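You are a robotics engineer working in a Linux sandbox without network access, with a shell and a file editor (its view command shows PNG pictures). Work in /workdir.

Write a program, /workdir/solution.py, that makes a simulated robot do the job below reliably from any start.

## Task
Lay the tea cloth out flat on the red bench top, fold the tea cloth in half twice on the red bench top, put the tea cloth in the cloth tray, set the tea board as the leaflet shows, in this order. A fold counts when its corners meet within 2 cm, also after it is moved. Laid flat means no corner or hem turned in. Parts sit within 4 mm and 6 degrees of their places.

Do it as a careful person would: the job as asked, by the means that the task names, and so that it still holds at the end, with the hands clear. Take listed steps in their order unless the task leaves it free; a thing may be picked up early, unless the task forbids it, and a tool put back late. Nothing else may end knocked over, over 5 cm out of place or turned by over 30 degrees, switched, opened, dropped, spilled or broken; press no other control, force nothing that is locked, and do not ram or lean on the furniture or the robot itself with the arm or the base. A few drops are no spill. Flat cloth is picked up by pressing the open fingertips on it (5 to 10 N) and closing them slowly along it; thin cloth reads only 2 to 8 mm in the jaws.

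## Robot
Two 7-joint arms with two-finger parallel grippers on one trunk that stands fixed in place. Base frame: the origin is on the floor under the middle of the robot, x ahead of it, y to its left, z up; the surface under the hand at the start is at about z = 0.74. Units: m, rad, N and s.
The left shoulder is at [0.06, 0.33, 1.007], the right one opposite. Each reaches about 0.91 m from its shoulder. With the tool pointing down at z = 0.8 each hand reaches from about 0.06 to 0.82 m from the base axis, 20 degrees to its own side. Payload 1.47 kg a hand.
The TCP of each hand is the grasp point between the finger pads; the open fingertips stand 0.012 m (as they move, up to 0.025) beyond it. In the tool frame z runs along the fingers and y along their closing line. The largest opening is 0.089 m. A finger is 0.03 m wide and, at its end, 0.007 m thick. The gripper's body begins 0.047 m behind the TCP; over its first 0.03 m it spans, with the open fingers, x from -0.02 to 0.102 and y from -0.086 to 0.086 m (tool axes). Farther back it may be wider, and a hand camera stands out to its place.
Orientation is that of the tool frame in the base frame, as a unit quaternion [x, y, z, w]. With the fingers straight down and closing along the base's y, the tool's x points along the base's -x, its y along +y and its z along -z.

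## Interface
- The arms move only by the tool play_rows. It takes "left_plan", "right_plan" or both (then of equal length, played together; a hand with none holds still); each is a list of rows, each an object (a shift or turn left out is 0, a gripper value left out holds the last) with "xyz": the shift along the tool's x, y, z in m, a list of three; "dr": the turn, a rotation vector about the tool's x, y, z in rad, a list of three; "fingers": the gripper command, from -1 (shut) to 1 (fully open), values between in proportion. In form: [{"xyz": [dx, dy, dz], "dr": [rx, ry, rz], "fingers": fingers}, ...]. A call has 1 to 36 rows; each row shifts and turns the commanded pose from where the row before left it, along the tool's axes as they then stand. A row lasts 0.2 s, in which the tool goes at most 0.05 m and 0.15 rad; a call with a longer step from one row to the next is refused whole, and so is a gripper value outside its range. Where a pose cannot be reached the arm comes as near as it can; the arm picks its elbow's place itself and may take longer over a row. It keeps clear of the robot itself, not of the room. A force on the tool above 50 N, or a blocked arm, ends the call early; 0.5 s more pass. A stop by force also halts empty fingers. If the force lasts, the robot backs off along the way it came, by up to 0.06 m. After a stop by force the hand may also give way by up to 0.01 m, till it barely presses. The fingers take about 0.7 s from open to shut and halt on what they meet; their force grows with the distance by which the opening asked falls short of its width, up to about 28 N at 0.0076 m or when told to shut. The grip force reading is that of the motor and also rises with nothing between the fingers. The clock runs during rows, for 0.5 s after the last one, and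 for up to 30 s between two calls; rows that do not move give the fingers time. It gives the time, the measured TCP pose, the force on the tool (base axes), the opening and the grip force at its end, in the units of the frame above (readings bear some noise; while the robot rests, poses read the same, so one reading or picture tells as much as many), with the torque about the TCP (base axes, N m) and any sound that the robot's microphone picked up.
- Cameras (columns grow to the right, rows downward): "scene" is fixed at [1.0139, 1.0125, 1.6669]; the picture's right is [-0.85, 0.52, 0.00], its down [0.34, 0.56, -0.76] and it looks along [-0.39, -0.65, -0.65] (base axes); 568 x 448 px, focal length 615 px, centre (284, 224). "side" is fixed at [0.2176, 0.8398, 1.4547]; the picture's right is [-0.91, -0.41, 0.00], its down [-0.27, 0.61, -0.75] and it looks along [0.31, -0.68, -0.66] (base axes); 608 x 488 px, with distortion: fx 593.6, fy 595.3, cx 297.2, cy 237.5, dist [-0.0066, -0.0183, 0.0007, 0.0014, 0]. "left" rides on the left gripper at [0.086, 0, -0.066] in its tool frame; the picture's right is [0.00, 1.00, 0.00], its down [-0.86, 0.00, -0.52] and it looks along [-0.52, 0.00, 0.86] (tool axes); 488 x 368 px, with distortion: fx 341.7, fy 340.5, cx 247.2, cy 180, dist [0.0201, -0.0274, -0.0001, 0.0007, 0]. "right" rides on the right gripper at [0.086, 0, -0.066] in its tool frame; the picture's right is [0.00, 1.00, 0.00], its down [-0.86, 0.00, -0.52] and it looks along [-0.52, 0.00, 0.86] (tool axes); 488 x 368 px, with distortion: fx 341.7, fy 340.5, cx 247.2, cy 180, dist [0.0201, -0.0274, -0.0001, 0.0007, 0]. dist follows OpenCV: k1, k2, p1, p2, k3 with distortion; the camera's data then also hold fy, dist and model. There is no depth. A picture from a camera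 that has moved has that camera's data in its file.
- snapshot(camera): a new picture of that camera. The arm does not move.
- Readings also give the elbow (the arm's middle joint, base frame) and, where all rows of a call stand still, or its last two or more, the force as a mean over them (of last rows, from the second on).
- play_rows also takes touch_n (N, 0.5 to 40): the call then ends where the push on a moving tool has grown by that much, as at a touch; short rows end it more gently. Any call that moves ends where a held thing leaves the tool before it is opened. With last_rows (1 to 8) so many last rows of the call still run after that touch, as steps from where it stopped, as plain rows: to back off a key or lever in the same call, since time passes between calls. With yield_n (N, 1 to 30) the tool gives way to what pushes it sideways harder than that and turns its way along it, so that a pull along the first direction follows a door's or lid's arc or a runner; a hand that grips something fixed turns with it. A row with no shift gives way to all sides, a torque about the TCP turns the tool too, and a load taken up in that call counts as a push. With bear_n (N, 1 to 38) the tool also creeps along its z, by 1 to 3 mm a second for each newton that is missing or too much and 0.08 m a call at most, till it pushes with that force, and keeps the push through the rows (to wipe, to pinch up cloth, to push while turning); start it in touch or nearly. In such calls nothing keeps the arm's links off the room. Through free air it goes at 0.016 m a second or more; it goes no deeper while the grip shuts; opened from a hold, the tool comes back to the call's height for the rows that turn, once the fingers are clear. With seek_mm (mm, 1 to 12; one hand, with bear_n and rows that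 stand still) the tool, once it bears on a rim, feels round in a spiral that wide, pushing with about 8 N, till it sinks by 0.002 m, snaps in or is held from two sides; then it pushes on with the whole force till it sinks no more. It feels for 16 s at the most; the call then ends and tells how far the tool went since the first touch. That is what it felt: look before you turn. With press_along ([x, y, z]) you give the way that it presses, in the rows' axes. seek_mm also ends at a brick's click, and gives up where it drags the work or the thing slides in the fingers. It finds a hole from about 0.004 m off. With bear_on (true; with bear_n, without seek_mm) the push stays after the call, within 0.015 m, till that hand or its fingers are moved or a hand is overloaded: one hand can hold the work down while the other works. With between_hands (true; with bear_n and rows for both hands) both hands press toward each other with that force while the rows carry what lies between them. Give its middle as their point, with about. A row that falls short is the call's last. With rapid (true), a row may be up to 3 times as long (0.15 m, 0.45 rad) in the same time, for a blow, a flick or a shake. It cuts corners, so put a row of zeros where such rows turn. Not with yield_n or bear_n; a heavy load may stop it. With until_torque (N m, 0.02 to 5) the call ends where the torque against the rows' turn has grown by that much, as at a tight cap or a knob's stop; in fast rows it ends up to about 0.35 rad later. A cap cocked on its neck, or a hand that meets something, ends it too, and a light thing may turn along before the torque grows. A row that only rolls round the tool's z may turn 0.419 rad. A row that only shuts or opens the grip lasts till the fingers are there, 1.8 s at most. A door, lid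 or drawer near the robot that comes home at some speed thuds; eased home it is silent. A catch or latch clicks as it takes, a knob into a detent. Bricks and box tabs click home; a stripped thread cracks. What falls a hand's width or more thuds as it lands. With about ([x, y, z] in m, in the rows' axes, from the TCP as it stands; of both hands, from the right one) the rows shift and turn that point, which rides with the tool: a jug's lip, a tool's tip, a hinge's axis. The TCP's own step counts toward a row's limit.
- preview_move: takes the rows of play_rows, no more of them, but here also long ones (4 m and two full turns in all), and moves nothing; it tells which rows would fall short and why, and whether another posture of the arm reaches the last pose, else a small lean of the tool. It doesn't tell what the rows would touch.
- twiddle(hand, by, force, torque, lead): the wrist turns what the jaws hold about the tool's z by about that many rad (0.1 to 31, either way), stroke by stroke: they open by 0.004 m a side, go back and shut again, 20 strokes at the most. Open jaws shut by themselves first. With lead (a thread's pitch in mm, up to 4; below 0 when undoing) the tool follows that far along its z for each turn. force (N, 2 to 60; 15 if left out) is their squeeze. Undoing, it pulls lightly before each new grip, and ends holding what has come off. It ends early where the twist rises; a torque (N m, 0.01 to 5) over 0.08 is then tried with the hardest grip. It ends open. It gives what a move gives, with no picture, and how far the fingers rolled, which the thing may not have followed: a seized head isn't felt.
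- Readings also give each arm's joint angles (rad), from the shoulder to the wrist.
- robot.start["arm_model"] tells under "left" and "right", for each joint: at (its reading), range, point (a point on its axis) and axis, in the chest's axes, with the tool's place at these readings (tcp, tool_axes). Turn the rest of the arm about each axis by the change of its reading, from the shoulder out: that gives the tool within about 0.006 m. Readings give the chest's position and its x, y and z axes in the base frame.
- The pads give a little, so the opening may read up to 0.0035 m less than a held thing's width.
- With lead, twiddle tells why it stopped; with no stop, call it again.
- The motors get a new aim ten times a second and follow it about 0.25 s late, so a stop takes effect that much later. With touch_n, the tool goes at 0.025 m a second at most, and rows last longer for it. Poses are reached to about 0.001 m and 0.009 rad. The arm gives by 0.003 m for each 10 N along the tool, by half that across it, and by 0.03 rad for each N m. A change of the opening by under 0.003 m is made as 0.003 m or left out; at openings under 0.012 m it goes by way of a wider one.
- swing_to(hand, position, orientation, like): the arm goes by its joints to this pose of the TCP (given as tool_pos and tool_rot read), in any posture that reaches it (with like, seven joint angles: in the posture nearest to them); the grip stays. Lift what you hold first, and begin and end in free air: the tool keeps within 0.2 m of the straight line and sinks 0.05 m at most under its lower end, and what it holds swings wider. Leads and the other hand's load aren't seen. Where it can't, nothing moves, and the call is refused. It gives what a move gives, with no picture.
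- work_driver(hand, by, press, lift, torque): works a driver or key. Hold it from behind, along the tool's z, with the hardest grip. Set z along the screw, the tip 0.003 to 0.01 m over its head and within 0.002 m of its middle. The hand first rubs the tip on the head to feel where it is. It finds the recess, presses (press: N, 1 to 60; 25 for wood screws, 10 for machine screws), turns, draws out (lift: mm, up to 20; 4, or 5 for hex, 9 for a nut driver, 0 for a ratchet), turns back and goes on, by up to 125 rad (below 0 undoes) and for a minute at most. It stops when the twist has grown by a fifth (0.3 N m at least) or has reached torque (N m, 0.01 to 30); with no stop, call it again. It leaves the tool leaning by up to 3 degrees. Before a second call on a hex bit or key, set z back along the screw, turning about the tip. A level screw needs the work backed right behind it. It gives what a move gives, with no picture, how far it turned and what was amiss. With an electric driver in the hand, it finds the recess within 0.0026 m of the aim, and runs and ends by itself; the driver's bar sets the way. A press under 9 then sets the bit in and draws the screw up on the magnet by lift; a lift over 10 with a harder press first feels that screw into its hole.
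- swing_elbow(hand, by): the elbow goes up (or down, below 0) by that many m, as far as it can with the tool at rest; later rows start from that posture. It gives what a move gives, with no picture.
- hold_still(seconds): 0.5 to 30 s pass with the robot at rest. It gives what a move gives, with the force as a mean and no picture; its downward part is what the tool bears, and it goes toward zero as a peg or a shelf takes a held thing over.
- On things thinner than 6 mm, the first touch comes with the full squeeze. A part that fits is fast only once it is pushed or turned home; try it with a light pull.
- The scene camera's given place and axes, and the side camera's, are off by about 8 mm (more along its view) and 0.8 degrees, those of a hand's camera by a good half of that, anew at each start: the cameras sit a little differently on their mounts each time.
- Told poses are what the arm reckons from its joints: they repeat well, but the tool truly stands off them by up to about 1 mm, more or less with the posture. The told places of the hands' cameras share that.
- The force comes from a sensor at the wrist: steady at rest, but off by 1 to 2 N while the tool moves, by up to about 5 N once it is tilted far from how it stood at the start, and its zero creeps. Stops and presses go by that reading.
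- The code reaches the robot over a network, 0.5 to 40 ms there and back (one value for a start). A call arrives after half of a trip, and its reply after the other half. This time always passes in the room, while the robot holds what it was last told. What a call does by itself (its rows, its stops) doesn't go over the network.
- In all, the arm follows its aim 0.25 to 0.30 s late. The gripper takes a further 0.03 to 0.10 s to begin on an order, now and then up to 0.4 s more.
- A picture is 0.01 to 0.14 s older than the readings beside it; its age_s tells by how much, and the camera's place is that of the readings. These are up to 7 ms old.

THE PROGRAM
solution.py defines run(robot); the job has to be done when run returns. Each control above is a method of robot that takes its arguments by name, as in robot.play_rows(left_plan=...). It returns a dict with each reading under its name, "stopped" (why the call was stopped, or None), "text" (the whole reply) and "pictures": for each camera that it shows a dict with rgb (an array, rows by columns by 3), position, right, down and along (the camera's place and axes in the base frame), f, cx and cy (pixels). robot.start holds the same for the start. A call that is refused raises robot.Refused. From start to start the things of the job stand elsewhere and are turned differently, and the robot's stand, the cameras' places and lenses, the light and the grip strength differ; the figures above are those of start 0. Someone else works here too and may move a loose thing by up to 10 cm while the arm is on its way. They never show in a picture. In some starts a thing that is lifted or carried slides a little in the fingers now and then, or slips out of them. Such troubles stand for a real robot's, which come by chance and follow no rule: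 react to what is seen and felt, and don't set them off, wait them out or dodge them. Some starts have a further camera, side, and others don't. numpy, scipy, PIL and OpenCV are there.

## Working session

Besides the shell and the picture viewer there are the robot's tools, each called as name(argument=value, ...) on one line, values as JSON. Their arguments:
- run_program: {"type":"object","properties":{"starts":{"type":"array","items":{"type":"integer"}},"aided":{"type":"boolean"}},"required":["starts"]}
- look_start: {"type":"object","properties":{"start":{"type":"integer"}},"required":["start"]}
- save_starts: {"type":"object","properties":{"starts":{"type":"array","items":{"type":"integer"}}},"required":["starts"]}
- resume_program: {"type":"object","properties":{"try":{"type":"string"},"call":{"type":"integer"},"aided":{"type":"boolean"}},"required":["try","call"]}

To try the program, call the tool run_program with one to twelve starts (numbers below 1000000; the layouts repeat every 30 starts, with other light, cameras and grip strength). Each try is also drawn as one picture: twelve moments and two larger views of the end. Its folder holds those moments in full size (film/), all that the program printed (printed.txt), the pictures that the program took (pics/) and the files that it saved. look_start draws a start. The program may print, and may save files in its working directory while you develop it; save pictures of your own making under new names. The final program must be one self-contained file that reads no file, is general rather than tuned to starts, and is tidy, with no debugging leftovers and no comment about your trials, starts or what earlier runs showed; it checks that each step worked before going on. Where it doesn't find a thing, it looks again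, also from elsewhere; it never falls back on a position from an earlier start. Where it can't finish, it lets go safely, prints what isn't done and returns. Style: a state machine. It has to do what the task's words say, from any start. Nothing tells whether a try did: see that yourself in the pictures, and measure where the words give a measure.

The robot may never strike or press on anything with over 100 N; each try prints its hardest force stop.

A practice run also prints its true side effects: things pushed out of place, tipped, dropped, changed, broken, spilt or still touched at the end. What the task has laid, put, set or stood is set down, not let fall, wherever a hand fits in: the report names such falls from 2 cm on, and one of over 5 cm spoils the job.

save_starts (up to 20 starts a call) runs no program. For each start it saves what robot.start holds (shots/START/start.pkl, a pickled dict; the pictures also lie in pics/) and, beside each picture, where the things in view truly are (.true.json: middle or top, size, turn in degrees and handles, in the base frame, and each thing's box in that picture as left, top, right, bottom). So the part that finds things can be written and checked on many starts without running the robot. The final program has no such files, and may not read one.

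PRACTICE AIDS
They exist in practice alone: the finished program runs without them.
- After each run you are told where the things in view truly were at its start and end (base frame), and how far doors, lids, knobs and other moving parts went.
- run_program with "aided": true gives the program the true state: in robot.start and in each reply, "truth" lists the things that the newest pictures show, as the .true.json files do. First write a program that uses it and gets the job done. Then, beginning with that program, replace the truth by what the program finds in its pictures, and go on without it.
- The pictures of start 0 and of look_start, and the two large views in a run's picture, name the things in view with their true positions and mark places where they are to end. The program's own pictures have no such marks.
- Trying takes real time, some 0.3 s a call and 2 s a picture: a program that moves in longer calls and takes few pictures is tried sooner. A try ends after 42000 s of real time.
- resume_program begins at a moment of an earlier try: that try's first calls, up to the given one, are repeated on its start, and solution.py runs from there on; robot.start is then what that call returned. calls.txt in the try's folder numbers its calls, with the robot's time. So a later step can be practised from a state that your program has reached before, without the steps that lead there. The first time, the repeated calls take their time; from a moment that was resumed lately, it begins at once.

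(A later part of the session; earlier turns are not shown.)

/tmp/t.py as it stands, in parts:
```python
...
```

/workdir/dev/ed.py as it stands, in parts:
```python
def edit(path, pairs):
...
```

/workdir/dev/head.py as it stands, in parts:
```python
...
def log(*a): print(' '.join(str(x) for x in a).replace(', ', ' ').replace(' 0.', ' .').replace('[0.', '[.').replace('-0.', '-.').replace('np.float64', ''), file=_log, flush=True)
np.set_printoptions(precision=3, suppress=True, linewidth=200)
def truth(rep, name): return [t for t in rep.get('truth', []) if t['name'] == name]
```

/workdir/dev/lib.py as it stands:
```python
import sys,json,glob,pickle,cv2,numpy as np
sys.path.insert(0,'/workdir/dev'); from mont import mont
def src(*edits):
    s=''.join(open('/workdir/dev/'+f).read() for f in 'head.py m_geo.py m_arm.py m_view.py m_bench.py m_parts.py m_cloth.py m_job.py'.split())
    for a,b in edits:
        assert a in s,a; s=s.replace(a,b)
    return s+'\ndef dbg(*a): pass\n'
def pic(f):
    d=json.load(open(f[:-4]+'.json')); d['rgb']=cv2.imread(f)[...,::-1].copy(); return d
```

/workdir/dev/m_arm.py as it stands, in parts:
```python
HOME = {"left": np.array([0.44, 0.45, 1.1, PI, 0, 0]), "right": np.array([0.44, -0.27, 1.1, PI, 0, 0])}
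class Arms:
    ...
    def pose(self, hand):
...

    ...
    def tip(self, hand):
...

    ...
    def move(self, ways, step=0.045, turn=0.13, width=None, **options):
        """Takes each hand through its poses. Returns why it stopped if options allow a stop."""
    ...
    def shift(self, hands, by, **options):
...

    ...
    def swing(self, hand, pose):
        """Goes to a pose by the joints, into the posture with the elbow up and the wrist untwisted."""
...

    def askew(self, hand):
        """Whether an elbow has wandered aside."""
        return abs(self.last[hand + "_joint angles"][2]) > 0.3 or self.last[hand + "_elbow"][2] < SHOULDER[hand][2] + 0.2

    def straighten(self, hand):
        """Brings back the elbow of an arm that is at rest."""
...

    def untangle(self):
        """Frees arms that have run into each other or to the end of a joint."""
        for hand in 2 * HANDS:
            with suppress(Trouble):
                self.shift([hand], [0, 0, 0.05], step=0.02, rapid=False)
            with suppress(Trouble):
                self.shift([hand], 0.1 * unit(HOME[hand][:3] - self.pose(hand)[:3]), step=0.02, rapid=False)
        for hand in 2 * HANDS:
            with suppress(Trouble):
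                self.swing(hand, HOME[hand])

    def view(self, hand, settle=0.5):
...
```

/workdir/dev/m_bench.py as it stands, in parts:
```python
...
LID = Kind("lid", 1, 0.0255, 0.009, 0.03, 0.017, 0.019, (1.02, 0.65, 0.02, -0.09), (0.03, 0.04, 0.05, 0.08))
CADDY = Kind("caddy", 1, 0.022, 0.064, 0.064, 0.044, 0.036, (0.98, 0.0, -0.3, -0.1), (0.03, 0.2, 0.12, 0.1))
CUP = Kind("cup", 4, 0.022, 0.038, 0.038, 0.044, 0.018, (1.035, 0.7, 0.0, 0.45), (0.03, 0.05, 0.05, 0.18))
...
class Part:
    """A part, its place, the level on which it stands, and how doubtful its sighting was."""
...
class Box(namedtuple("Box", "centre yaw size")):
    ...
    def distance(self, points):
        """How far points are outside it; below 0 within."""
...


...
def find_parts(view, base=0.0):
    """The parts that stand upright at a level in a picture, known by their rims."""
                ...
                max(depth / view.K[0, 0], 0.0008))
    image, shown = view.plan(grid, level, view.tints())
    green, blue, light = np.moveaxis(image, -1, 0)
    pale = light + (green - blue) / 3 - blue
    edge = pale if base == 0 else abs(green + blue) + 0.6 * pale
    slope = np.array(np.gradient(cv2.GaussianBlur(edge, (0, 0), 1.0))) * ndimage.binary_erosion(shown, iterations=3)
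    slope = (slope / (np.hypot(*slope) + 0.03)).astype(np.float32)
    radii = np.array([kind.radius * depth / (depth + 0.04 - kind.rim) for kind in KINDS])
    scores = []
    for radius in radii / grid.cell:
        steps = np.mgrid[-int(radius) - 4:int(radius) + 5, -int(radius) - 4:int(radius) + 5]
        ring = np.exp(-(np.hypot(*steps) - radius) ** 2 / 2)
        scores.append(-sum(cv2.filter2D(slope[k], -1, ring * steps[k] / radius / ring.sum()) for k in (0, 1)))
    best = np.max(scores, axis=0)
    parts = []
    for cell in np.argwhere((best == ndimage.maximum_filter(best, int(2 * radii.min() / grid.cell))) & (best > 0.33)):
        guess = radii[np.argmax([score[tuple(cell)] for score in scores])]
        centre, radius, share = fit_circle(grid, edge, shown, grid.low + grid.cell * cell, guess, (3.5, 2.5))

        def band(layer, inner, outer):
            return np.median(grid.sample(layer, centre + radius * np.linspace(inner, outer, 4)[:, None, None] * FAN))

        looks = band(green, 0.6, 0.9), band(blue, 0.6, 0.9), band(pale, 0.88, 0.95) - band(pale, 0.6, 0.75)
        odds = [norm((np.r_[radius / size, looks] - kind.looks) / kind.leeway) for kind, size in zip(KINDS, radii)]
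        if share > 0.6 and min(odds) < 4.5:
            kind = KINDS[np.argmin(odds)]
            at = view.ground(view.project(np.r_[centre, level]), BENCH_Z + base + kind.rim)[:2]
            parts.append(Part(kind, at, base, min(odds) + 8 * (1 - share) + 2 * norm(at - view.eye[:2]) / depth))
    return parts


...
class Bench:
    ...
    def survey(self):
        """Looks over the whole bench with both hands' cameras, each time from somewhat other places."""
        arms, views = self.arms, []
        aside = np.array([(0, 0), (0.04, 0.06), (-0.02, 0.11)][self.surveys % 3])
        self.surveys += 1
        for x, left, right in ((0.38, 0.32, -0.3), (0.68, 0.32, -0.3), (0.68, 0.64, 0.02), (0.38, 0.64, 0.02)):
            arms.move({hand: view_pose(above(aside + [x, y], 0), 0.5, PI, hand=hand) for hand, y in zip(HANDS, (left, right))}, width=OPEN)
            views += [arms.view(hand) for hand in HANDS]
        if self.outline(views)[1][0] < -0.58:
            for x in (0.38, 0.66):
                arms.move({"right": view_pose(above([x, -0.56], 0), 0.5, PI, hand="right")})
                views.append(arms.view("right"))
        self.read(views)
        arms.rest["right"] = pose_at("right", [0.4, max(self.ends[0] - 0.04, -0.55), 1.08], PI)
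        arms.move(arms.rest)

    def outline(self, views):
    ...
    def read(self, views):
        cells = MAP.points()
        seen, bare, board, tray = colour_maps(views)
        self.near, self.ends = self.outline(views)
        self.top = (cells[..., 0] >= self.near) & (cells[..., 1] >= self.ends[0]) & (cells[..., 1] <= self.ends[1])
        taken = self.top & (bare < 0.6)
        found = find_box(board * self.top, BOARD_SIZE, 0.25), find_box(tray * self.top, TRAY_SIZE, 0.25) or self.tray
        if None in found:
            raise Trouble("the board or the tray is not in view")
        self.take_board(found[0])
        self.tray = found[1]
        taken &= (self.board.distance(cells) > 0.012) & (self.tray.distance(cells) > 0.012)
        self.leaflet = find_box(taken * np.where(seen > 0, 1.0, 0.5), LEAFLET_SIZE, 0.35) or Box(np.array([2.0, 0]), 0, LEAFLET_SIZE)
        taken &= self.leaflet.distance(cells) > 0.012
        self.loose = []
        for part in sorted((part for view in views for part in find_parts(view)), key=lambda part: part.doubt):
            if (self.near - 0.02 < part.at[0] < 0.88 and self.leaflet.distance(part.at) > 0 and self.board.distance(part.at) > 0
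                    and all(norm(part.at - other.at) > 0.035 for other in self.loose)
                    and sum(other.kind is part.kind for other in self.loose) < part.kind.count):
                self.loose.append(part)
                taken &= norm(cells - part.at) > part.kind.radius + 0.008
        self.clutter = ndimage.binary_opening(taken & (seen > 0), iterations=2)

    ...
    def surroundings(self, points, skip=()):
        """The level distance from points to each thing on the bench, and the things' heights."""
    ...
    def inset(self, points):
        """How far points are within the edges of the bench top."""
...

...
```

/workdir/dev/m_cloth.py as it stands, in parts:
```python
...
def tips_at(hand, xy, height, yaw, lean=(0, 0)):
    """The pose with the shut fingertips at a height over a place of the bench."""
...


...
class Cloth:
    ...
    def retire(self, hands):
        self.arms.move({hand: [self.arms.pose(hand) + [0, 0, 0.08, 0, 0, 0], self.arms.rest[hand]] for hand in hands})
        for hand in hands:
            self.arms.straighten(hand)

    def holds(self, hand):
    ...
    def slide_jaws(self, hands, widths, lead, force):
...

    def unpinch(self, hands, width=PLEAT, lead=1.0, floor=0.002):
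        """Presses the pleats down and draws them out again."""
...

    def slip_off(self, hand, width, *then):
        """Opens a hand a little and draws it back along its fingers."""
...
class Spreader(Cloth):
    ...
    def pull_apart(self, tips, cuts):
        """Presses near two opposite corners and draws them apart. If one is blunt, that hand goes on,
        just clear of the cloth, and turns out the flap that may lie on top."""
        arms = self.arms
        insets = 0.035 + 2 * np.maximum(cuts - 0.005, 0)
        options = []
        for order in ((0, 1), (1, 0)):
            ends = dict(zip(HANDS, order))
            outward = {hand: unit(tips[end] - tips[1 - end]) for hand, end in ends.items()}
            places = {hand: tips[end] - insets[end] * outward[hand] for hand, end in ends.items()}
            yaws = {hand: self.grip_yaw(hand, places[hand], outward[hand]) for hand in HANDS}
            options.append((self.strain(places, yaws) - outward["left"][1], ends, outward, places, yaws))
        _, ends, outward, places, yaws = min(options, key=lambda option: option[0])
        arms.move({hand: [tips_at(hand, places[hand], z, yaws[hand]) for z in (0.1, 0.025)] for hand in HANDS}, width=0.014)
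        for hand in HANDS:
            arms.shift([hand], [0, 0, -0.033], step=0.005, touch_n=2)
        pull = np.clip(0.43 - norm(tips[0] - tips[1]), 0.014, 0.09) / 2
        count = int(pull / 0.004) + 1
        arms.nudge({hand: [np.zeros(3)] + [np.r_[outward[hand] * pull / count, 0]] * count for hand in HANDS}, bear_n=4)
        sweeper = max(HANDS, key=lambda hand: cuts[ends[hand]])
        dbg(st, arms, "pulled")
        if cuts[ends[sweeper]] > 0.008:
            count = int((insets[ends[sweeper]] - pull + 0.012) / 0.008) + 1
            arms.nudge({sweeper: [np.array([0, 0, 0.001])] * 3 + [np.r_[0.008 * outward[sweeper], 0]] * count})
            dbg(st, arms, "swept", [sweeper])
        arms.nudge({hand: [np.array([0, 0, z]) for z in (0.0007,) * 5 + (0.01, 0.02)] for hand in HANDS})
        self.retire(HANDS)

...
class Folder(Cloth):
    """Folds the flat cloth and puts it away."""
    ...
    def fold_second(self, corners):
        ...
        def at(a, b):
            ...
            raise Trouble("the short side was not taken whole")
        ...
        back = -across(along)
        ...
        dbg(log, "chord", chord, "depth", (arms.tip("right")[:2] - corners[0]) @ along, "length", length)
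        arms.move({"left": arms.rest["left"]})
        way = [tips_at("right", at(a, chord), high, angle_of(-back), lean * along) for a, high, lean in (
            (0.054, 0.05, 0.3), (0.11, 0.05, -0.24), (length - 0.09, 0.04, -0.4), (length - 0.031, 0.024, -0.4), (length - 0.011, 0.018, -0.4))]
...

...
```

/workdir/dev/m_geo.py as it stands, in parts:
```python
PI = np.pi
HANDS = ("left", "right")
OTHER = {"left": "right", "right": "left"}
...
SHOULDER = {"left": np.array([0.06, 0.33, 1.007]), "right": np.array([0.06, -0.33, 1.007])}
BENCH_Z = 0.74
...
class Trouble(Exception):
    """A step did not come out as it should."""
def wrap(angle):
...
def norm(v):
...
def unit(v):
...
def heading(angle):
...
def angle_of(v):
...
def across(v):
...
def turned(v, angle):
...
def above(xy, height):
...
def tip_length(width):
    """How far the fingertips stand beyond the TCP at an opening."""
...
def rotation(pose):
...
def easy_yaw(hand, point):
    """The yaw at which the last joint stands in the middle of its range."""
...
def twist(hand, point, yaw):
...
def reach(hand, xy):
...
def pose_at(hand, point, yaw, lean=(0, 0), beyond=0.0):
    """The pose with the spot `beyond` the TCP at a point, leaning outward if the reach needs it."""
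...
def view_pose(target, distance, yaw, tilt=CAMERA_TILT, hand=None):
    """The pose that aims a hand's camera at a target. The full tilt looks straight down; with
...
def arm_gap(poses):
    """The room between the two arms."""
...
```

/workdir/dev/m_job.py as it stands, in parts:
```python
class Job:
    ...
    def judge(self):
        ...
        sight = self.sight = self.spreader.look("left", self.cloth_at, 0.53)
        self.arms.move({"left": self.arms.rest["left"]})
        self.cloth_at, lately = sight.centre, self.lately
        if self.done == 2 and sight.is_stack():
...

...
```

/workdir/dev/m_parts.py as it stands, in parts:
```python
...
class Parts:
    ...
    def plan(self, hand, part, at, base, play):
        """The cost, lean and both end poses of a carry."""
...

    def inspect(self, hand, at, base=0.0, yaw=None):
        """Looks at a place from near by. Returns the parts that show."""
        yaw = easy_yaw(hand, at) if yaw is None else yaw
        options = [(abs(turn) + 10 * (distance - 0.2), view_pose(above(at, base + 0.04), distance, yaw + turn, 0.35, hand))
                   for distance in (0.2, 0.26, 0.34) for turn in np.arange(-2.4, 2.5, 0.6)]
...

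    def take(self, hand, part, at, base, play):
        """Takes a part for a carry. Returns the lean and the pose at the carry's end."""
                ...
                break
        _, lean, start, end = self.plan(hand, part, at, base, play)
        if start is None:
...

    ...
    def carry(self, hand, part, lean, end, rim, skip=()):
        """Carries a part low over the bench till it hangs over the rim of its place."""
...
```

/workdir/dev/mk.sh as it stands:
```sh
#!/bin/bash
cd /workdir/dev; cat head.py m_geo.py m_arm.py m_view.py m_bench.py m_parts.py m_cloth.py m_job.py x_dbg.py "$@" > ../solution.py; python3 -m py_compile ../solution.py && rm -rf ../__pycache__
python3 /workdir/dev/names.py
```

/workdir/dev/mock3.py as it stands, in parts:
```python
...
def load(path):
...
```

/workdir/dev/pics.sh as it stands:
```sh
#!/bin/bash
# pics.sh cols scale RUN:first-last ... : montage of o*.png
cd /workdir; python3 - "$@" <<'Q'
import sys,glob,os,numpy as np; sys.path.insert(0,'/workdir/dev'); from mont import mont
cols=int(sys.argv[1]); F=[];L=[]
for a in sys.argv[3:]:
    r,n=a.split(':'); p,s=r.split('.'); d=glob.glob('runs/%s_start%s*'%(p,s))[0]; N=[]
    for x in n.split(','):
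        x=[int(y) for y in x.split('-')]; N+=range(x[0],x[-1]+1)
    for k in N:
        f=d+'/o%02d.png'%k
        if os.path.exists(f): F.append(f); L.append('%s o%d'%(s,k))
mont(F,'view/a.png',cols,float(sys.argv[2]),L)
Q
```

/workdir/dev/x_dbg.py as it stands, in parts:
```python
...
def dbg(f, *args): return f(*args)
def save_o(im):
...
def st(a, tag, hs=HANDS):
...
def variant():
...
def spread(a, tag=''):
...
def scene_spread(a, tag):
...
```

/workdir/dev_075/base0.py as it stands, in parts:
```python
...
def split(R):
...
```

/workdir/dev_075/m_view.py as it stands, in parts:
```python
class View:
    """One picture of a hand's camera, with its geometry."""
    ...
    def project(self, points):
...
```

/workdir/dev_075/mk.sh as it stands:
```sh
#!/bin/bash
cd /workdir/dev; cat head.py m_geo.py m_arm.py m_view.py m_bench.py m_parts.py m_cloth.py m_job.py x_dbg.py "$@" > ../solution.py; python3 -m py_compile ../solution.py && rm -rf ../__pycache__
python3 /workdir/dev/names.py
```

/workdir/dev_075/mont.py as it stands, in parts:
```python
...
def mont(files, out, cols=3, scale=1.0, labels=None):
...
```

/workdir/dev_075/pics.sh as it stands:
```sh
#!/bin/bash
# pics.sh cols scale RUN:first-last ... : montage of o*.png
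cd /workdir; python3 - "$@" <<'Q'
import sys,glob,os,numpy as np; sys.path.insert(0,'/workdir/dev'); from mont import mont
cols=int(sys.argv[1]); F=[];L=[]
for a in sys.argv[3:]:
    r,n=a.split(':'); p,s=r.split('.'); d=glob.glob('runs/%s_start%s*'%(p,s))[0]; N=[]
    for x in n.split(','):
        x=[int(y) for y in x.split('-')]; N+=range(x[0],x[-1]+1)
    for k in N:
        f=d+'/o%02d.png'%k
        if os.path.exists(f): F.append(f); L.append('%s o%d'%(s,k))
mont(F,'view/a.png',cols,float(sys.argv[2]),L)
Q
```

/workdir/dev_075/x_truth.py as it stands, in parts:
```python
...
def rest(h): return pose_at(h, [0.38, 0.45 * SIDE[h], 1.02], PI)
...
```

View /workdir/view/a.png

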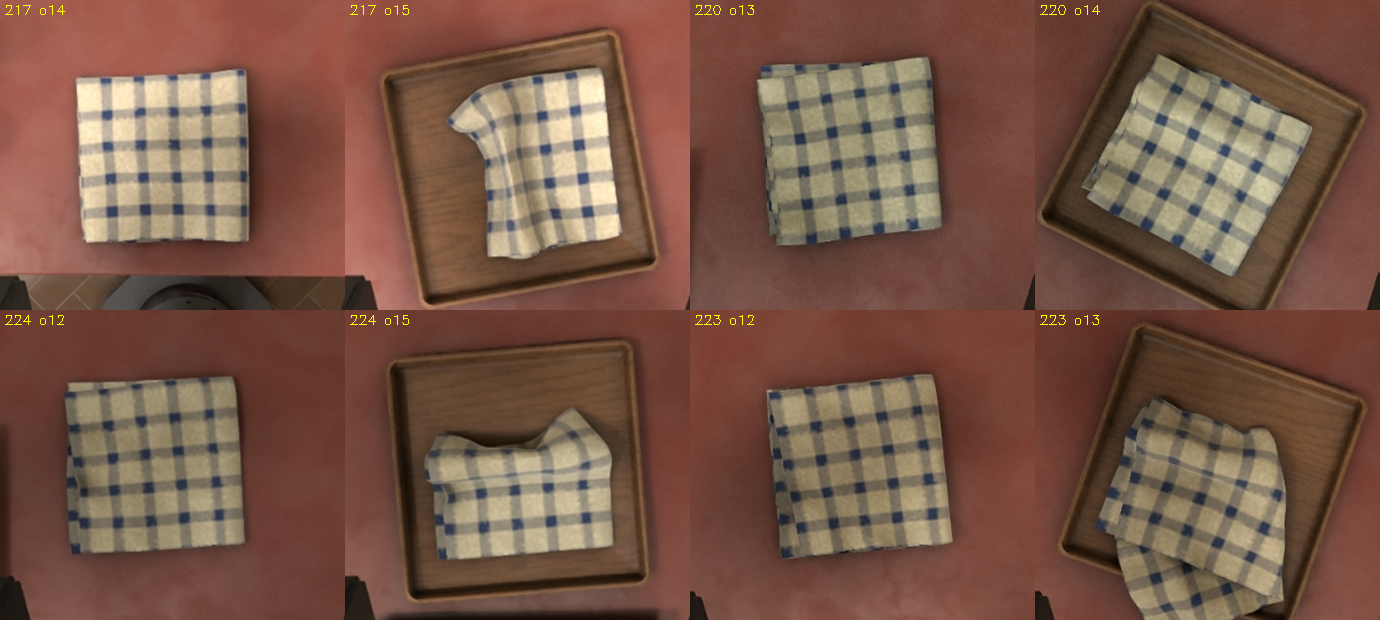

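```bash
cd /workdir; python3 - <<'Q'
import sys; sys.path.insert(0,'dev'); from ed import edit
edit('m_bench.py',[
("""    scores = []
    for radius in radii / grid.cell:
""","""    guesses = np.outer(radii, 1.02 + np.array([-0.006, 0, 0.006]) / depth).ravel()
    scores = []
    for radius in guesses / grid.cell:
"""),
("guess = radii[np.argmax","guess = guesses[np.argmax"),
])
import subprocess
open('/tmp/t.py','w').write('''
import sys,time; sys.path.insert(0,'/workdir/dev'); from lib import *
A={};B={}
exec(src(),A); exec(src(("np.outer(radii, 1.02 + np.array([-0.006, 0, 0.006]) / depth).ravel()","radii")),B)
from collections import Counter
C=Counter()
for d in sorted(glob.glob('runs/076_*')):
    F=[f for f in sorted(glob.glob(d+'/pics/*_left.png')+glob.glob(d+'/pics/*_right.png')) if 0<int(f.split('/')[-1].split('_')[0])<140][:26]
    for f in F:
        p=pic(f)
        if p['along'][2]>-0.8: continue
        t=time.time(); a=A['find_parts'](A['View'](p,.089)); C['t']+=time.time()-t; b=B['find_parts'](B['View'](p,.089)); C['n']+=1
        for x in a:
            m=[y for y in b if np.linalg.norm(x.at-y.at)<.01]
            if not m: C['new']+=1; print('new',f[5:],x.kind.name,x.at,round(x.doubt,1))
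            elif m[0].kind.name!=x.kind.name: print('kind',f,x.kind.name,m[0].kind.name)
            else: C['same']+=1
        for y in b:
            if not [x for x in a if np.linalg.norm(x.at-y.at)<.01]: print('lost',f[5:],y.kind.name,y.at,round(y.doubt,1))
print(C)
''')
Q
python3 /tmp/t.py 2>&1 | tail -50; python3 -c "
import json; print([ (t['name'],t.get('top_z'),t.get('size')) for t in json.load(open('/workdir/shots/0/pics/000_scene.true.json')) if 'tray' in t['name']])" 2>&1 | tail -1
```

```text
kind runs/076_start214/pics/026_right.png lid pot
new 076_start219/pics/026_right.png caddy [0.497 0.009] 8.0
kind runs/076_start219/pics/033_right.png lid pot
new 076_start220/pics/012_left.png caddy [0.879 0.597] 8.9
lost 076_start220/pics/078_right.png cup [ 0.548 -0.058] 7.6
new 076_start220/pics/087_left.png caddy [0.879 0.643] 5.6
new 076_start222/pics/008_right.png pot [ 0.584 -0.127] 5.4
new 076_start222/pics/020_right.png caddy [ 0.551 -0.11 ] 6.8
kind runs/076_start222/pics/026_right.png pot lid
lost 076_start224/pics/120_right.png pot [ 0.426 -0.389] 5.4
new 076_start226/pics/080_right.png pot [ 0.679 -0.112] 3.1
new 076_start226/pics/115_right.png pot [ 0.679 -0.113] 3.4
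new 076_start227/pics/014_right.png caddy [ 0.458 -0.271] 7.7
lost 076_start227/pics/020_right.png caddy [0.783 0.114] 7.4
lost 076_start227/pics/030_right.png caddy [ 0.425 -0.306] 7.5
new 076_start230/pics/012_left.png caddy [0.672 0.255] 7.6
Counter({'same': 349, 'n': 246, 't': 76.51982760429382, 'new': 9})
TypeError: string indices must be integers, not 'str'
```

```bash
cd /workdir; cat > /tmp/t.py <<'Q'
import sys,time; sys.path.insert(0,'/workdir/dev'); from lib import *
exec(src(("            parts.append(Part(kind,","            print('   ',kind.name,at,'share',share,np.round(radius/radii[np.argmin(odds)],3),np.round(looks,2),np.round(odds,1))\n            parts.append(Part(kind,")))
I=[];L=[]
for s,n in ((214,'026_right'),(219,'026_right'),(219,'033_right'),(220,'078_right'),(220,'087_left'),(222,'026_right'),(224,'120_right'),(227,'020_right'),(230,'012_left')):
    p=pic('runs/076_start%d/pics/%s.png'%(s,n)); v=View(p,.089); im=p['rgb'][...,::-1].copy(); print(s,n)
    for x in find_parts(v):
        q=v.project(above(x.at,x.kind.rim)).astype(int); cv2.putText(im,x.kind.name,tuple(q.tolist()),0,.6,(0,255,255),2)
    I.append(im); L.append('%d %s'%(s,n))
mont(I,'view/a.png',3,0.8,L)
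Q
python3 /tmp/t.py | grep -v "cup\|strainer"
```

```text
214 026_right
    lid [ 0.435 -0.257] share 0.625 0.943 [ 0.63 -0.   -0.19] [10.   9.5  2.9  4.1  3.8]
    pot [ 0.436 -0.261] share 0.625 1.041 [0.75 0.   0.42] [ 1.7  7.5 12.4 14.6 13.8]
219 026_right
    lid [0.412 0.052] share 1.0 1.019 [ 0.66  0.02 -0.16] [8.1 8.  1.  4.9 4.3]
    caddy [0.497 0.009] share 0.625 1.068 [ 0.44 -0.01 -0.13] [9.  6.4 5.2 4.4 6.9]
    caddy [ 0.587 -0.136] share 1.0 0.982 [-0.05 -0.36 -0.11] [19.1 18.4 19.3  0.6 17. ]
219 033_right
    lid [ 0.673 -0.284] share 0.6875 1.064 [ 0.53 -0.08 -0.19] [7.9 6.6 4.1 5.1 6.7]
    pot [ 0.672 -0.285] share 0.9375 1.013 [ 0.71 -0.04  0.6 ] [ 0.9  7.  12.6 14.2 12.5]
220 078_right
    lid [ 0.395 -0.044] share 1.0 1.012 [ 0.66  0.04 -0.08] [8.2 7.9 0.6 4.8 3.9]
    caddy [ 0.447 -0.246] share 1.0 0.978 [ 0.02 -0.27 -0.2 ] [17.5 16.3 17.   1.  15.1]
    pot [ 0.555 -0.044] share 0.9375 1.006 [ 0.71 -0.01  0.5 ] [ 0.9  6.5 11.6 13.5 12.1]
220 087_left
    caddy [0.879 0.643] share 0.65625 1.0 [ 0.27 -0.37 -0.24] [14.5 13.5 12.5  2.2 11.9]
222 026_right
    caddy [0.37  0.288] share 1.0 0.949 [ 0.1  -0.26 -0.18] [16.5 15.1 15.1  1.4 13.5]
    lid [ 0.493 -0.005] share 1.0 1.022 [ 0.63 -0.   -0.13] [8.  7.6 0.9 4.7 4.4]
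    lid [ 0.583 -0.122] share 0.625 0.928 [ 0.63 -0.   -0.27] [10.5 10.   3.9  4.5  4.3]
    pot [ 0.585 -0.123] share 0.65625 1.022 [ 0.71 -0.    0.41] [ 1.   6.4 11.4 13.8 12.9]
224 120_right
    lid [ 0.379 -0.297] share 1.0 1.014 [ 0.63  0.01 -0.01] [11.9  9.9  1.1  5.4  3. ]
227 020_right
230 012_left
    caddy [0.672 0.255] share 0.625 1.08 [ 0.03  0.02 -0.04] [15.  12.9 15.6  4.3 14.2]
```

View /workdir/view/a.png

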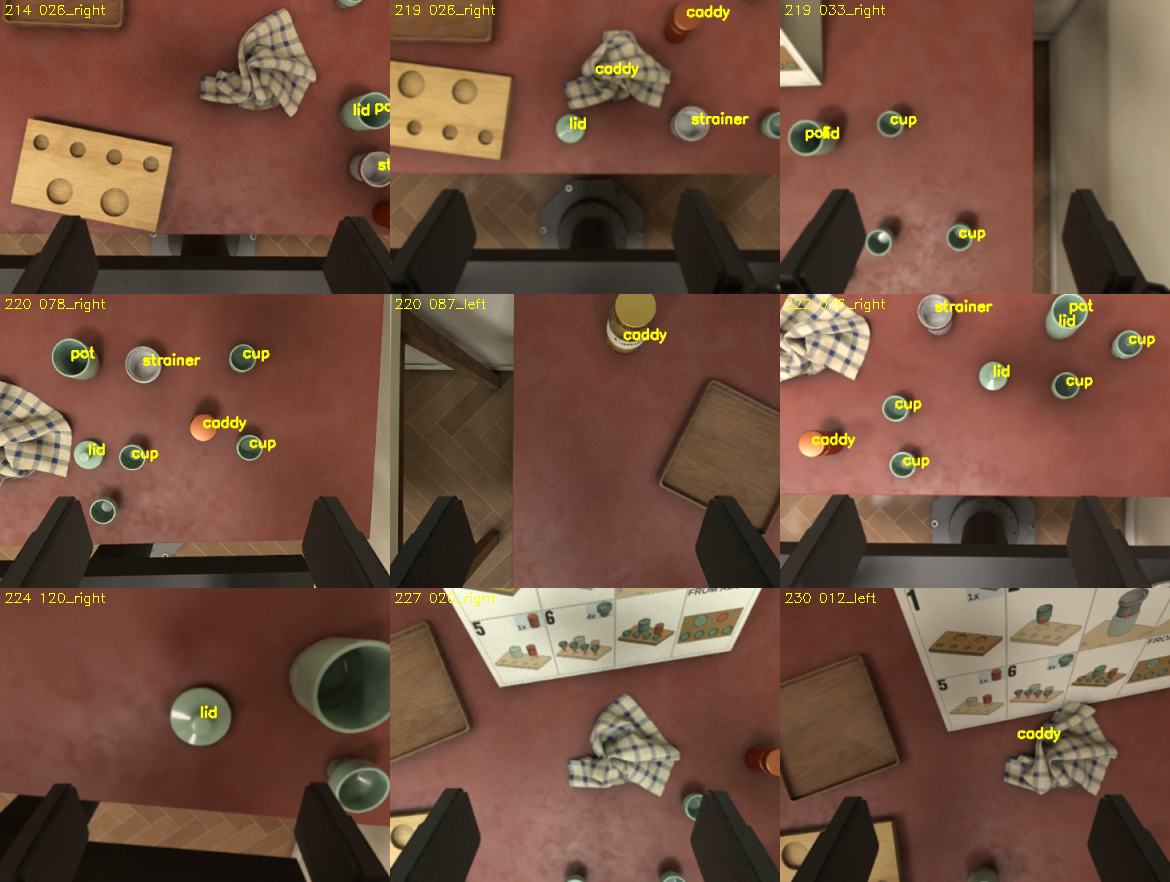

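```bash
cd /workdir; python3 - <<'Q'
import sys; sys.path.insert(0,'dev'); from ed import edit
edit('m_bench.py',[
("(0.98, 0.0, -0.3, -0.1), (0.03, 0.2, 0.12, 0.1))","(0.98, 0.0, -0.3, -0.1), (0.03, 0.12, 0.1, 0.1))"),
("            if (self.near - 0.02 < part.at[0] < 0.88 and self.leaflet.distance(part.at) > 0 and self.board.distance(part.at) > 0\n",
 "            if (part.doubt < 7 and self.near - 0.02 < part.at[0] < 0.87\n                    and self.leaflet.distance(part.at) > 0 and self.board.distance(part.at) > 0\n"),
("        arms.move(arms.rest)\n","        arms.park(HANDS)\n"),
("""        arms.move({"left": arms.rest["left"]})
        board,""","""        arms.park(["left"])
        board,"""),
])
edit('m_arm.py',[
(("    def askew(self, hand):","    def untangle"),'''    def askew(self, hand, most=0.5):
        """Whether an elbow has wandered aside."""
        return abs(self.last[hand + "_joint angles"][2]) > most or self.last[hand + "_elbow"][2] < SHOULDER[hand][2] + 0.1 / most

    def park(self, hands):
        """Takes hands that are in free air to their places of rest, and brings back their elbows."""
        if any(norm(self.pose(hand)[:3] - self.rest[hand][:3]) > 0.01 for hand in hands):
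            self.move({hand: self.rest[hand] for hand in hands})
        for hand in hands:
            if self.askew(hand, 0.9) and arm_gap({hand: HOME[hand], OTHER[hand]: self.pose(OTHER[hand])}) > 0.1:
                dbg(log, "straighten via home", hand, np.array(self.last[hand + "_joint angles"][:3]))
                self.move({hand: HOME[hand]})
                self.swing(hand, HOME[hand])
                self.move({hand: self.rest[hand]})
            elif self.askew(hand):
                dbg(log, "straighten", hand, np.array(self.last[hand + "_joint angles"][:3]))
                self.swing(hand, self.rest[hand])

'''),
])
edit('m_parts.py',[
("        arms.straighten(hand)\n","        arms.park([hand])\n"),
(("    def take(self, hand, part, at, base, play):","        _, lean, start, end = self.plan(hand, part, at, base, play)"),'''    def locate(self, hand, part, yaw):
        """Finds the place of a part anew from near by, if need be from several sides."""
        for turn in (0, 1.2, -1.2, 0):
            seen = [other.at for other in self.inspect(hand, part.at, part.base, yaw + turn)
                    if other.kind is part.kind and norm(other.at - part.at) < 0.03]
            if seen:
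                moved, part.at = norm(seen[0] - part.at), seen[0]
                if moved < 0.015:
                    return
        raise Trouble("the %s is not where it was" % part.kind.name)

    def take(self, hand, part, at, base, play):
        """Takes a part for a carry. Returns the lean and the pose at the carry's end."""
        arms, kind = self.arms, part.kind
        start = self.plan(hand, part, at, base, play)[2]
        self.locate(hand, part, easy_yaw(hand, part.at) if start is None else start[3])
'''),
("""    def inspect(self, hand, at, base=0.0, yaw=None):""","""    def inspect(self, hand, at, base, yaw):"""),
("""        yaw = easy_yaw(hand, at) if yaw is None else yaw\n""",""),
])
edit('m_cloth.py',[
("""        for hand in hands:
            self.arms.straighten(hand)
""","""        self.arms.park(hands)
"""),
("""        arms.move({"left": arms.rest["left"]})
        way = [""","""        arms.park(["left"])
        way = ["""),
])
edit('m_job.py',[
("""                for hand in HANDS:
                    self.arms.straighten(hand)
""","""                self.arms.park(HANDS)
"""),
("""        self.arms.move({"left": self.arms.rest["left"]})
        self.cloth_at, lately""","""        self.arms.park(["left"])
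        self.cloth_at, lately"""),
("""        self.arms.move({"left": self.arms.rest["left"]})
        if self.done < 2""","""        self.arms.park(["left"])
        if self.done < 2"""),
])
Q
cat > dev/e31.py <<'Q'
STOP_AT, RESUME, CAP, CORNER_SHOTS = ('survey', 'take_up'), {}, 300, False
V = {}
def stow(self, sight):
    arms, tray = self.arms, self.bench.tray
    side, depth, tilt, lean_end, aside = V['v']
    centre = sight.quad.mean(0)
    k = np.argmax(sight.middles[:, 0]) if side == 'lips' else np.argmin(sight.middles[:, 1])
    edge = sight.middles[k]; way = unit(sight.middles[k - 2] - edge); edge = edge + aside * across(way)
    width = depth + 0.008
    def effort(option):
        yaw, turn = option
        trail = turned(way, turn)
        distances, heights = self.bench.surroundings(tray.centre + 0.15 * trail)
        first = twist("left", centre, yaw)
        last = first + turn + easy_yaw("left", centre) - easy_yaw("left", tray.centre)
        want = lean_end * trail
        return (0.3 * abs(turn) + 0.1 * heading(yaw)[1] + 10 * max(abs(first) - 2.4, abs(last) - 2.4, 0)
                + 10 * abs((tips_at("left", tray.centre - 0.06 * trail, 0, yaw, want)[4:] - want) @ trail)
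                + 50 * max(0.09 - distances[heights > 0.04].min(), 0) + 5 * max(reach("left", tray.centre + 0.15 * trail) - 0.72, 0)
                + 20 * max(0.08 - self.bench.inset(tray.centre + 0.15 * trail), 0))
    yaw, turn = min(((angle_of(way) + s * PI / 2, wrap(tray.yaw + k * PI / 2 - angle_of(way))) for s in (-1, 1) for k in range(4)), key=effort)
    middle = edge + way * (depth - width / 2)
    arms.move({"left": [pose_at("left", above(middle, z), yaw, tilt * way, tip_length(width)) for z in (0.12, 0.035)]}, width=width)
    arms.shift(["left"], [0, 0, BENCH_Z - 0.008 - arms.tip("left")[2]], step=0.005, touch_n=3)
    self.inward["left"] = rotation(arms.pose("left")).T @ np.r_[way, 0]
    st(arms, 'down', ['left'])
    self.slide_jaws(["left"], np.r_[np.arange(width, 0.0125, -0.004), 0], 1, 7)
    st(arms, 'shut', ['left'])
    arms.shift(["left"], [0, 0, 0.02], step=0.0125)
    st(arms, 'held', ['left'])
    def rshot(tag, at, yaw):
        arms.move({'right': view_pose(at, 0.25, yaw, -0.45)}); v = arms.view('right'); spread(arms, tag); save_o(v.rgb[:280, 70:420, ::-1]); arms.park(['right'])
    if side == 'lips': rshot('held', arms.tip('left') + np.r_[0.03 * way, -0.01], PI / 2)
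    goal, trail = tray.centre + turned(edge + (depth - 0.002) * way - centre, turn), turned(way, turn)
    log("stow yaw %.2f turn %.2f" % (yaw, turn), "trail", trail)
    L = 0.148 - depth
    track = ((L + 0.07, L + 0.08), (L + 0.06, L + 0.005), (L + 0.005, L), (0.66 * L + 0.01, 0.75 * L), (0.24 * L + 0.008, 0.4 * L), (0.06 * L, 0.025), (0, 0.014))
    arms.move({"left": [tips_at("left", arms.tip("left"), L + 0.08, yaw)]
               + [tips_at("left", goal + far * trail, high, yaw + turn, lean_end * trail * min(1, 0.05 / high)) for far, high in track]}, step=0.025)
    scene_spread(arms, "over tray"); st(arms, 'end', ['left']); log(arms.pose('left'))
    if lean_end > 0.3:
        self.slip_off("left", 0.025)
    else:
        self.unpinch(["left"], width, 1, 0.009)
Folder.stow = stow
_run = run
def run(robot):
    V['v'] = VARIANTS[variant() % len(VARIANTS)]; log(V)
    _run(robot)
VARIANTS = [('lips', 0.033, 0.13, 0.13, 0)]
Q
echo 0 > dev/variant.txt; dev/mk.sh e31.py; python3 dev/mock3.py -q 107 120 2>&1 | tail -5
```

```text
zone [.525 .   ] near .325 far .76 parts 8
107 calls 90 time 130 cpu 5 Counter({'clear': 5, 'wake': 1, 'judge': 1})
== 120
zone [.525 .   ] near .325 far .82 parts 8
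120 calls 106 time 149 cpu 5 Counter({'clear': 6, 'wake': 1, 'judge': 1})
```

resume_program(try="076_start224", call=430, aided=true)

```text
start 224: the program ran to its end; ended at 828 s after 24 calls; force stops 0; side effects: none; picture: runs/077_start224/film.png
truly, at the start (base frame, m): tea cloth middle [0.569, 0.057, 0.759], its own corners [[0.524, 0.139, 0.746], [0.523, 0.045, 0.741], [0.541, -0.043, 0.741], [0.64, 0.071, 0.742]], 22% lying open; red bench top top [0.675, 0.08, 0.74], turned -90.0 degrees; tray top [0.577, 0.357, 0.745], turned -85.0 degrees; tea board middle [0.371, 0.356, 0.751], turned -89.0 degrees; brewing pot middle [0.425, -0.395, 0.771], turned 86.0 degrees; leaf caddy middle [0.507, -0.144, 0.772], turned 62.0 degrees; tasting cup middle [0.363, -0.001, 0.759], turned 176.0 degrees; tasting cup middle [0.504, -0.27, 0.759], turned -63.0 degrees; tasting cup middle [0.403, -0.206, 0.759], turned -165.0 degrees; tasting cup middle [0.58, -0.346, 0.759], turned -46.0 degrees; tea strainer middle [0.677, -0.164, 0.762], turned 114.0 degrees; pot lid middle [0.378, -0.302, 0.755], turned 66.0 degrees; cloth tray middle [0.577, 0.357, 0.749], turned -85.0 degrees
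truly, at the end (base frame, m): tea cloth middle [0.57, 0.356, 0.75], its own corners [[0.489, 0.42, 0.756], [0.495, 0.406, 0.753], [0.493, 0.412, 0.746], [0.491, 0.418, 0.747]], 26% lying open; red bench top top [0.675, 0.08, 0.74], turned -90.0 degrees; tray top [0.584, 0.358, 0.745], turned -85.0 degrees; tea board middle [0.371, 0.356, 0.751], turned -89.0 degrees; brewing pot middle [0.425, -0.395, 0.771], turned 86.0 degrees; leaf caddy middle [0.679, -0.34, 0.772], turned 38.0 degrees; tasting cup middle [0.36, 0.559, 0.759], turned -100.0 degrees; tasting cup middle [0.52, -0.42, 0.759], turned -83.0 degrees; tasting cup middle [0.339, -0.44, 0.759], turned 156.0 degrees; tasting cup middle [0.58, -0.346, 0.759], turned -46.0 degrees; tea strainer middle [0.618, -0.26, 0.762], turned 85.0 degrees; pot lid middle [0.419, -0.499, 0.755], turned 35.0 degrees; cloth tray middle [0.584, 0.358, 0.749], turned -85.0 degrees
```

resume_program(try="076_start223", call=417, aided=true)

```text
start 223: the program ran to its end; ended at 825 s after 25 calls; force stops 0; side effects: none; picture: runs/078_start223/film.png
truly, at the start (base frame, m): tea cloth middle [0.564, 0.229, 0.761], its own corners [[0.541, 0.318, 0.745], [0.512, 0.222, 0.741], [0.513, 0.144, 0.741], [0.665, 0.235, 0.741]], 24% lying open; red bench top top [0.675, 0.18, 0.74], turned -90.0 degrees; tray top [0.665, 0.487, 0.745], turned -110.0 degrees; tea board middle [0.383, 0.517, 0.751], turned -97.0 degrees; brewing pot middle [0.597, -0.224, 0.771], turned 108.0 degrees; leaf caddy middle [0.502, -0.236, 0.772], turned 156.0 degrees; tasting cup middle [0.384, -0.251, 0.759], turned 108.0 degrees; tasting cup middle [0.385, 0.134, 0.759], turned 40.0 degrees; tasting cup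 middle [0.623, -0.047, 0.759], turned 145.0 degrees; tasting cup middle [0.391, -0.031, 0.759], turned -81.0 degrees; tea strainer middle [0.49, -0.115, 0.762], turned 145.0 degrees; pot lid middle [0.386, -0.117, 0.755], turned 97.0 degrees; leaflet middle [0.825, -0.027, 0.873], turned -103.0 degrees; cloth tray middle [0.665, 0.487, 0.749], turned -110.0 degrees
truly, at the end (base frame, m): tea cloth middle [0.618, 0.478, 0.756], its own corners [[0.626, 0.607, 0.754], [0.621, 0.58, 0.748], [0.517, 0.435, 0.742], [0.492, 0.432, 0.747]], 35% lying open; red bench top top [0.675, 0.18, 0.74], turned -90.0 degrees; tray top [0.665, 0.487, 0.745], turned -110.0 degrees; tea board middle [0.383, 0.517, 0.751], turned -97.0 degrees; brewing pot middle [0.597, -0.224, 0.771], turned 108.0 degrees; leaf caddy middle [0.5, -0.34, 0.772], turned 144.0 degrees; tasting cup middle [0.38, -0.339, 0.759], turned 92.0 degrees; tasting cup middle [0.501, 0.7, 0.759], turned 111.0 degrees; tasting cup middle [0.621, -0.32, 0.759], turned 117.0 degrees; tasting cup middle [0.401, 0.721, 0.759], turned 15.0 degrees; tea strainer middle [0.579, -0.4, 0.762], turned 110.0 degrees; pot lid middle [0.382, 0.299, 0.755], turned 146.0 degrees; cloth tray middle [0.665, 0.487, 0.749], turned -110.0 degrees
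```

```bash
cd /workdir; for d in runs/077_* runs/078_*; do echo == $d; grep -v "ELBOW" $d/log.txt | cut -c1-200; done; dev/pics.sh 3 0.9 077.224:1-3 078.223:1-3
```

```text
== runs/077_start224
variant 0
{'v': ('lips' .033 .13 .13 0)}
restored /workdir/runs/076_start224/state779.0.pkl 779.0
> stow call 430 t 779.0 wall 1871
  o1 sides [149 154 147 146] area .259 cuts [2 3 4 3] dent 1 true (0.27 array([ 8  8 10  6]) array([11 11]))
      max2d 8 max3d 11 [[-3 3 9] [-1 -5 9] [4 -1 1] [-1 2 1]] top .758
   down | l [.481 .085 .744] w0.0412 stopped in row 9 (le
   shut | l [.462 .083 .743] w0.0048 
   held | l [.459 .084 .759] w0.0036 
held max2d 9 max3d 11 [[-4 3 9] [2 -4 8] [3 0 1] [-2 2 1]] top .782
stow yaw -1.54 turn .06 trail [-.996 -.087]
over tray max2d 15 max3d 16 [[-3 6 16] [3 -8 12] [1 -2 6] [-2 3 7]] top .787
   end | l [.622 .36  .754] w0.0039 
[ .625  .36   .778 -1.477 -.127 -.014]
> judge_tray call 450 t 820.4 wall 2061
  o3 sides [145 166 151 143] area .267 cuts [2 4 0 2] dent 3 true (0.26 array([ 9 16  9  6]) array([13 14]))
      max2d 15 max3d 16 [[-3 6 16] [3 -8 13] [1 -2 6] [-1 4 7]] top .769
> survey call 454 t 827.5 wall 2067
== runs/078_start223
variant 1
{'v': ('lips' .033 .13 .13 0)}
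restored /workdir/runs/076_start223/state774.7.pkl 774.7
> stow call 417 t 774.7 wall 1970
  o1 sides [145 148 147 145] area .250 cuts [2 3 4 1] dent 1 true (0.26 array([ 1 17 20  7]) array([ 7 17]))
      max2d 20 max3d 20 [[-1 4 8] [-1 -13 5] [2 7 2] [-2 4 7]] top .761
   down | l [.479 .117 .743] w0.0403 stopped in row 9 (le
   shut | l [.461 .113 .743] w0.0047 
   held | l [.458 .114 .759] w0.0025 
held max2d 18 max3d 19 [[-2 4 8] [5 -12 6] [1 6 2] [-3 3 6]] top .778
stow yaw -1.48 turn -.42 trail [-.946  .326]
over tray max2d 219 max3d 219 [[62 93 14] [57 64 8] [-48 -78 2] [-72 -80 7]] top .785
   end | l [.706 .476 .754] w0.0025 
[ .709  .475  .778 -1.907 -.118  .039]
> judge_tray call 438 t 819.4 wall 2172
  o3 sides [249 170 176 145] area .343 cuts [50  7  1  2] dent 20 true (0.35 array([221  28 179  26]) array([204 196]))
> take_up call 442 t 824.8 wall 2177
```

View /workdir/view/a.png

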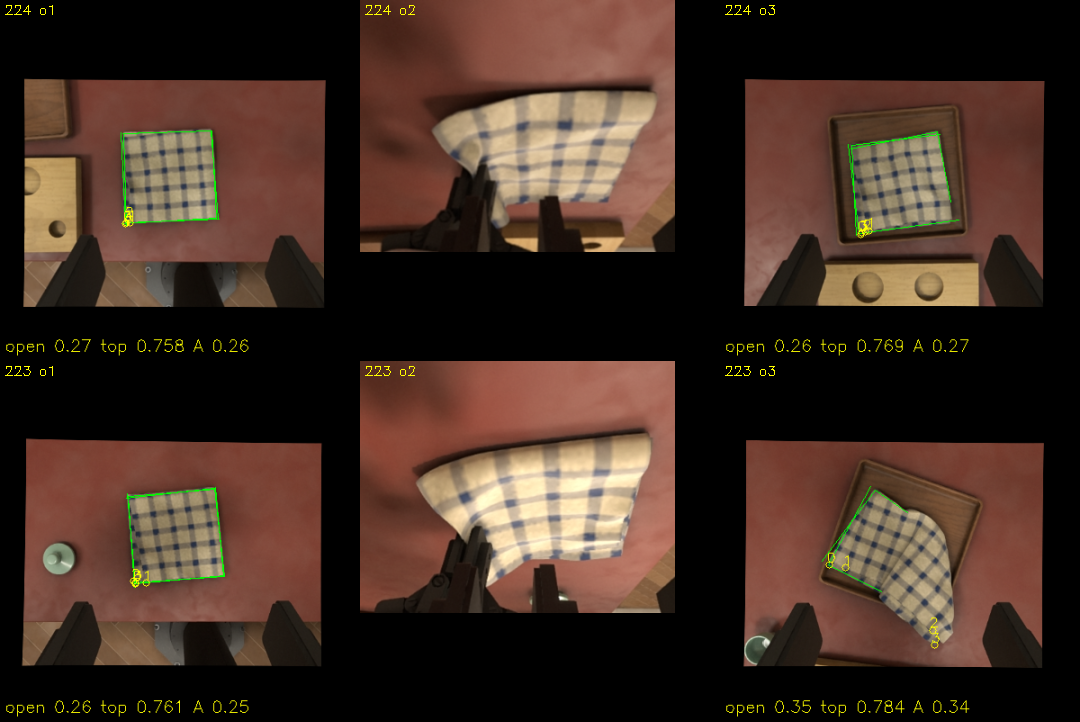

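```bash
cd /workdir; sed -i "s/^VARIANTS = .*/VARIANTS = [('lips', 0.043, 0.1, 0.13, 0)] * 2 + [('spine', 0.04, 0.1, 0.13, 0)] * 2/" dev/e31.py; sed -i "s/    if side == 'lips': rshot.*//" dev/e31.py; echo 0 > dev/variant.txt; dev/mk.sh e31.py
```

```text
(no output)
```

resume_program(try="076_start224", call=430, aided=true)

```text
start 224: the program ran to its end; ended at 818 s after 20 calls; force stops 0; side effects: none; picture: runs/079_start224/film.png
truly, at the start (base frame, m): tea cloth middle [0.569, 0.057, 0.759], its own corners [[0.524, 0.139, 0.746], [0.523, 0.045, 0.741], [0.541, -0.043, 0.741], [0.64, 0.071, 0.742]], 22% lying open; red bench top top [0.675, 0.08, 0.74], turned -90.0 degrees; tray top [0.577, 0.357, 0.745], turned -85.0 degrees; tea board middle [0.371, 0.356, 0.751], turned -89.0 degrees; brewing pot middle [0.425, -0.395, 0.771], turned 86.0 degrees; leaf caddy middle [0.507, -0.144, 0.772], turned 62.0 degrees; tasting cup middle [0.363, -0.001, 0.759], turned 176.0 degrees; tasting cup middle [0.504, -0.27, 0.759], turned -63.0 degrees; tasting cup middle [0.403, -0.206, 0.759], turned -165.0 degrees; tasting cup middle [0.58, -0.346, 0.759], turned -46.0 degrees; tea strainer middle [0.677, -0.164, 0.762], turned 114.0 degrees; pot lid middle [0.378, -0.302, 0.755], turned 66.0 degrees; cloth tray middle [0.577, 0.357, 0.749], turned -85.0 degrees
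truly, at the end (base frame, m): tea cloth middle [0.566, 0.358, 0.749], its own corners [[0.49, 0.427, 0.755], [0.488, 0.415, 0.753], [0.492, 0.413, 0.746], [0.494, 0.428, 0.746]], 26% lying open; red bench top top [0.675, 0.08, 0.74], turned -90.0 degrees; tray top [0.578, 0.357, 0.745], turned -85.0 degrees; tea board middle [0.371, 0.356, 0.751], turned -89.0 degrees; brewing pot middle [0.425, -0.395, 0.771], turned 86.0 degrees; leaf caddy middle [0.679, -0.34, 0.772], turned 38.0 degrees; tasting cup middle [0.36, 0.559, 0.759], turned -100.0 degrees; tasting cup middle [0.52, -0.42, 0.759], turned -83.0 degrees; tasting cup middle [0.339, -0.44, 0.759], turned 156.0 degrees; tasting cup middle [0.58, -0.346, 0.759], turned -46.0 degrees; tea strainer middle [0.618, -0.26, 0.762], turned 85.0 degrees; pot lid middle [0.419, -0.499, 0.755], turned 35.0 degrees; cloth tray middle [0.578, 0.357, 0.749], turned -85.0 degrees
```

resume_program(try="076_start223", call=417, aided=true)

```text
start 223: the program ran to its end; ended at 817 s after 21 calls; force stops 0; side effects: none; picture: runs/080_start223/film.png
truly, at the start (base frame, m): tea cloth middle [0.564, 0.229, 0.761], its own corners [[0.541, 0.318, 0.745], [0.512, 0.222, 0.741], [0.513, 0.144, 0.741], [0.665, 0.235, 0.741]], 24% lying open; red bench top top [0.675, 0.18, 0.74], turned -90.0 degrees; tray top [0.665, 0.487, 0.745], turned -110.0 degrees; tea board middle [0.383, 0.517, 0.751], turned -97.0 degrees; brewing pot middle [0.597, -0.224, 0.771], turned 108.0 degrees; leaf caddy middle [0.502, -0.236, 0.772], turned 156.0 degrees; tasting cup middle [0.384, -0.251, 0.759], turned 108.0 degrees; tasting cup middle [0.385, 0.134, 0.759], turned 40.0 degrees; tasting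 cup middle [0.623, -0.047, 0.759], turned 145.0 degrees; tasting cup middle [0.391, -0.031, 0.759], turned -81.0 degrees; tea strainer middle [0.49, -0.115, 0.762], turned 145.0 degrees; pot lid middle [0.386, -0.117, 0.755], turned 97.0 degrees; leaflet middle [0.825, -0.027, 0.873], turned -103.0 degrees; cloth tray middle [0.665, 0.487, 0.749], turned -110.0 degrees
truly, at the end (base frame, m): tea cloth middle [0.665, 0.49, 0.75], its own corners [[0.622, 0.582, 0.754], [0.615, 0.564, 0.751], [0.616, 0.575, 0.746], [0.62, 0.582, 0.752]], 26% lying open; red bench top top [0.675, 0.18, 0.74], turned -90.0 degrees; tray top [0.665, 0.487, 0.745], turned -110.0 degrees; tea board middle [0.383, 0.517, 0.751], turned -97.0 degrees; brewing pot middle [0.597, -0.224, 0.771], turned 108.0 degrees; leaf caddy middle [0.5, -0.34, 0.772], turned 144.0 degrees; tasting cup middle [0.38, -0.339, 0.759], turned 92.0 degrees; tasting cup middle [0.501, 0.7, 0.759], turned 111.0 degrees; tasting cup middle [0.621, -0.32, 0.759], turned 117.0 degrees; tasting cup middle [0.401, 0.721, 0.759], turned 15.0 degrees; tea strainer middle [0.579, -0.4, 0.762], turned 110.0 degrees; pot lid middle [0.382, 0.299, 0.755], turned 146.0 degrees; cloth tray middle [0.665, 0.487, 0.749], turned -110.0 degrees
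```

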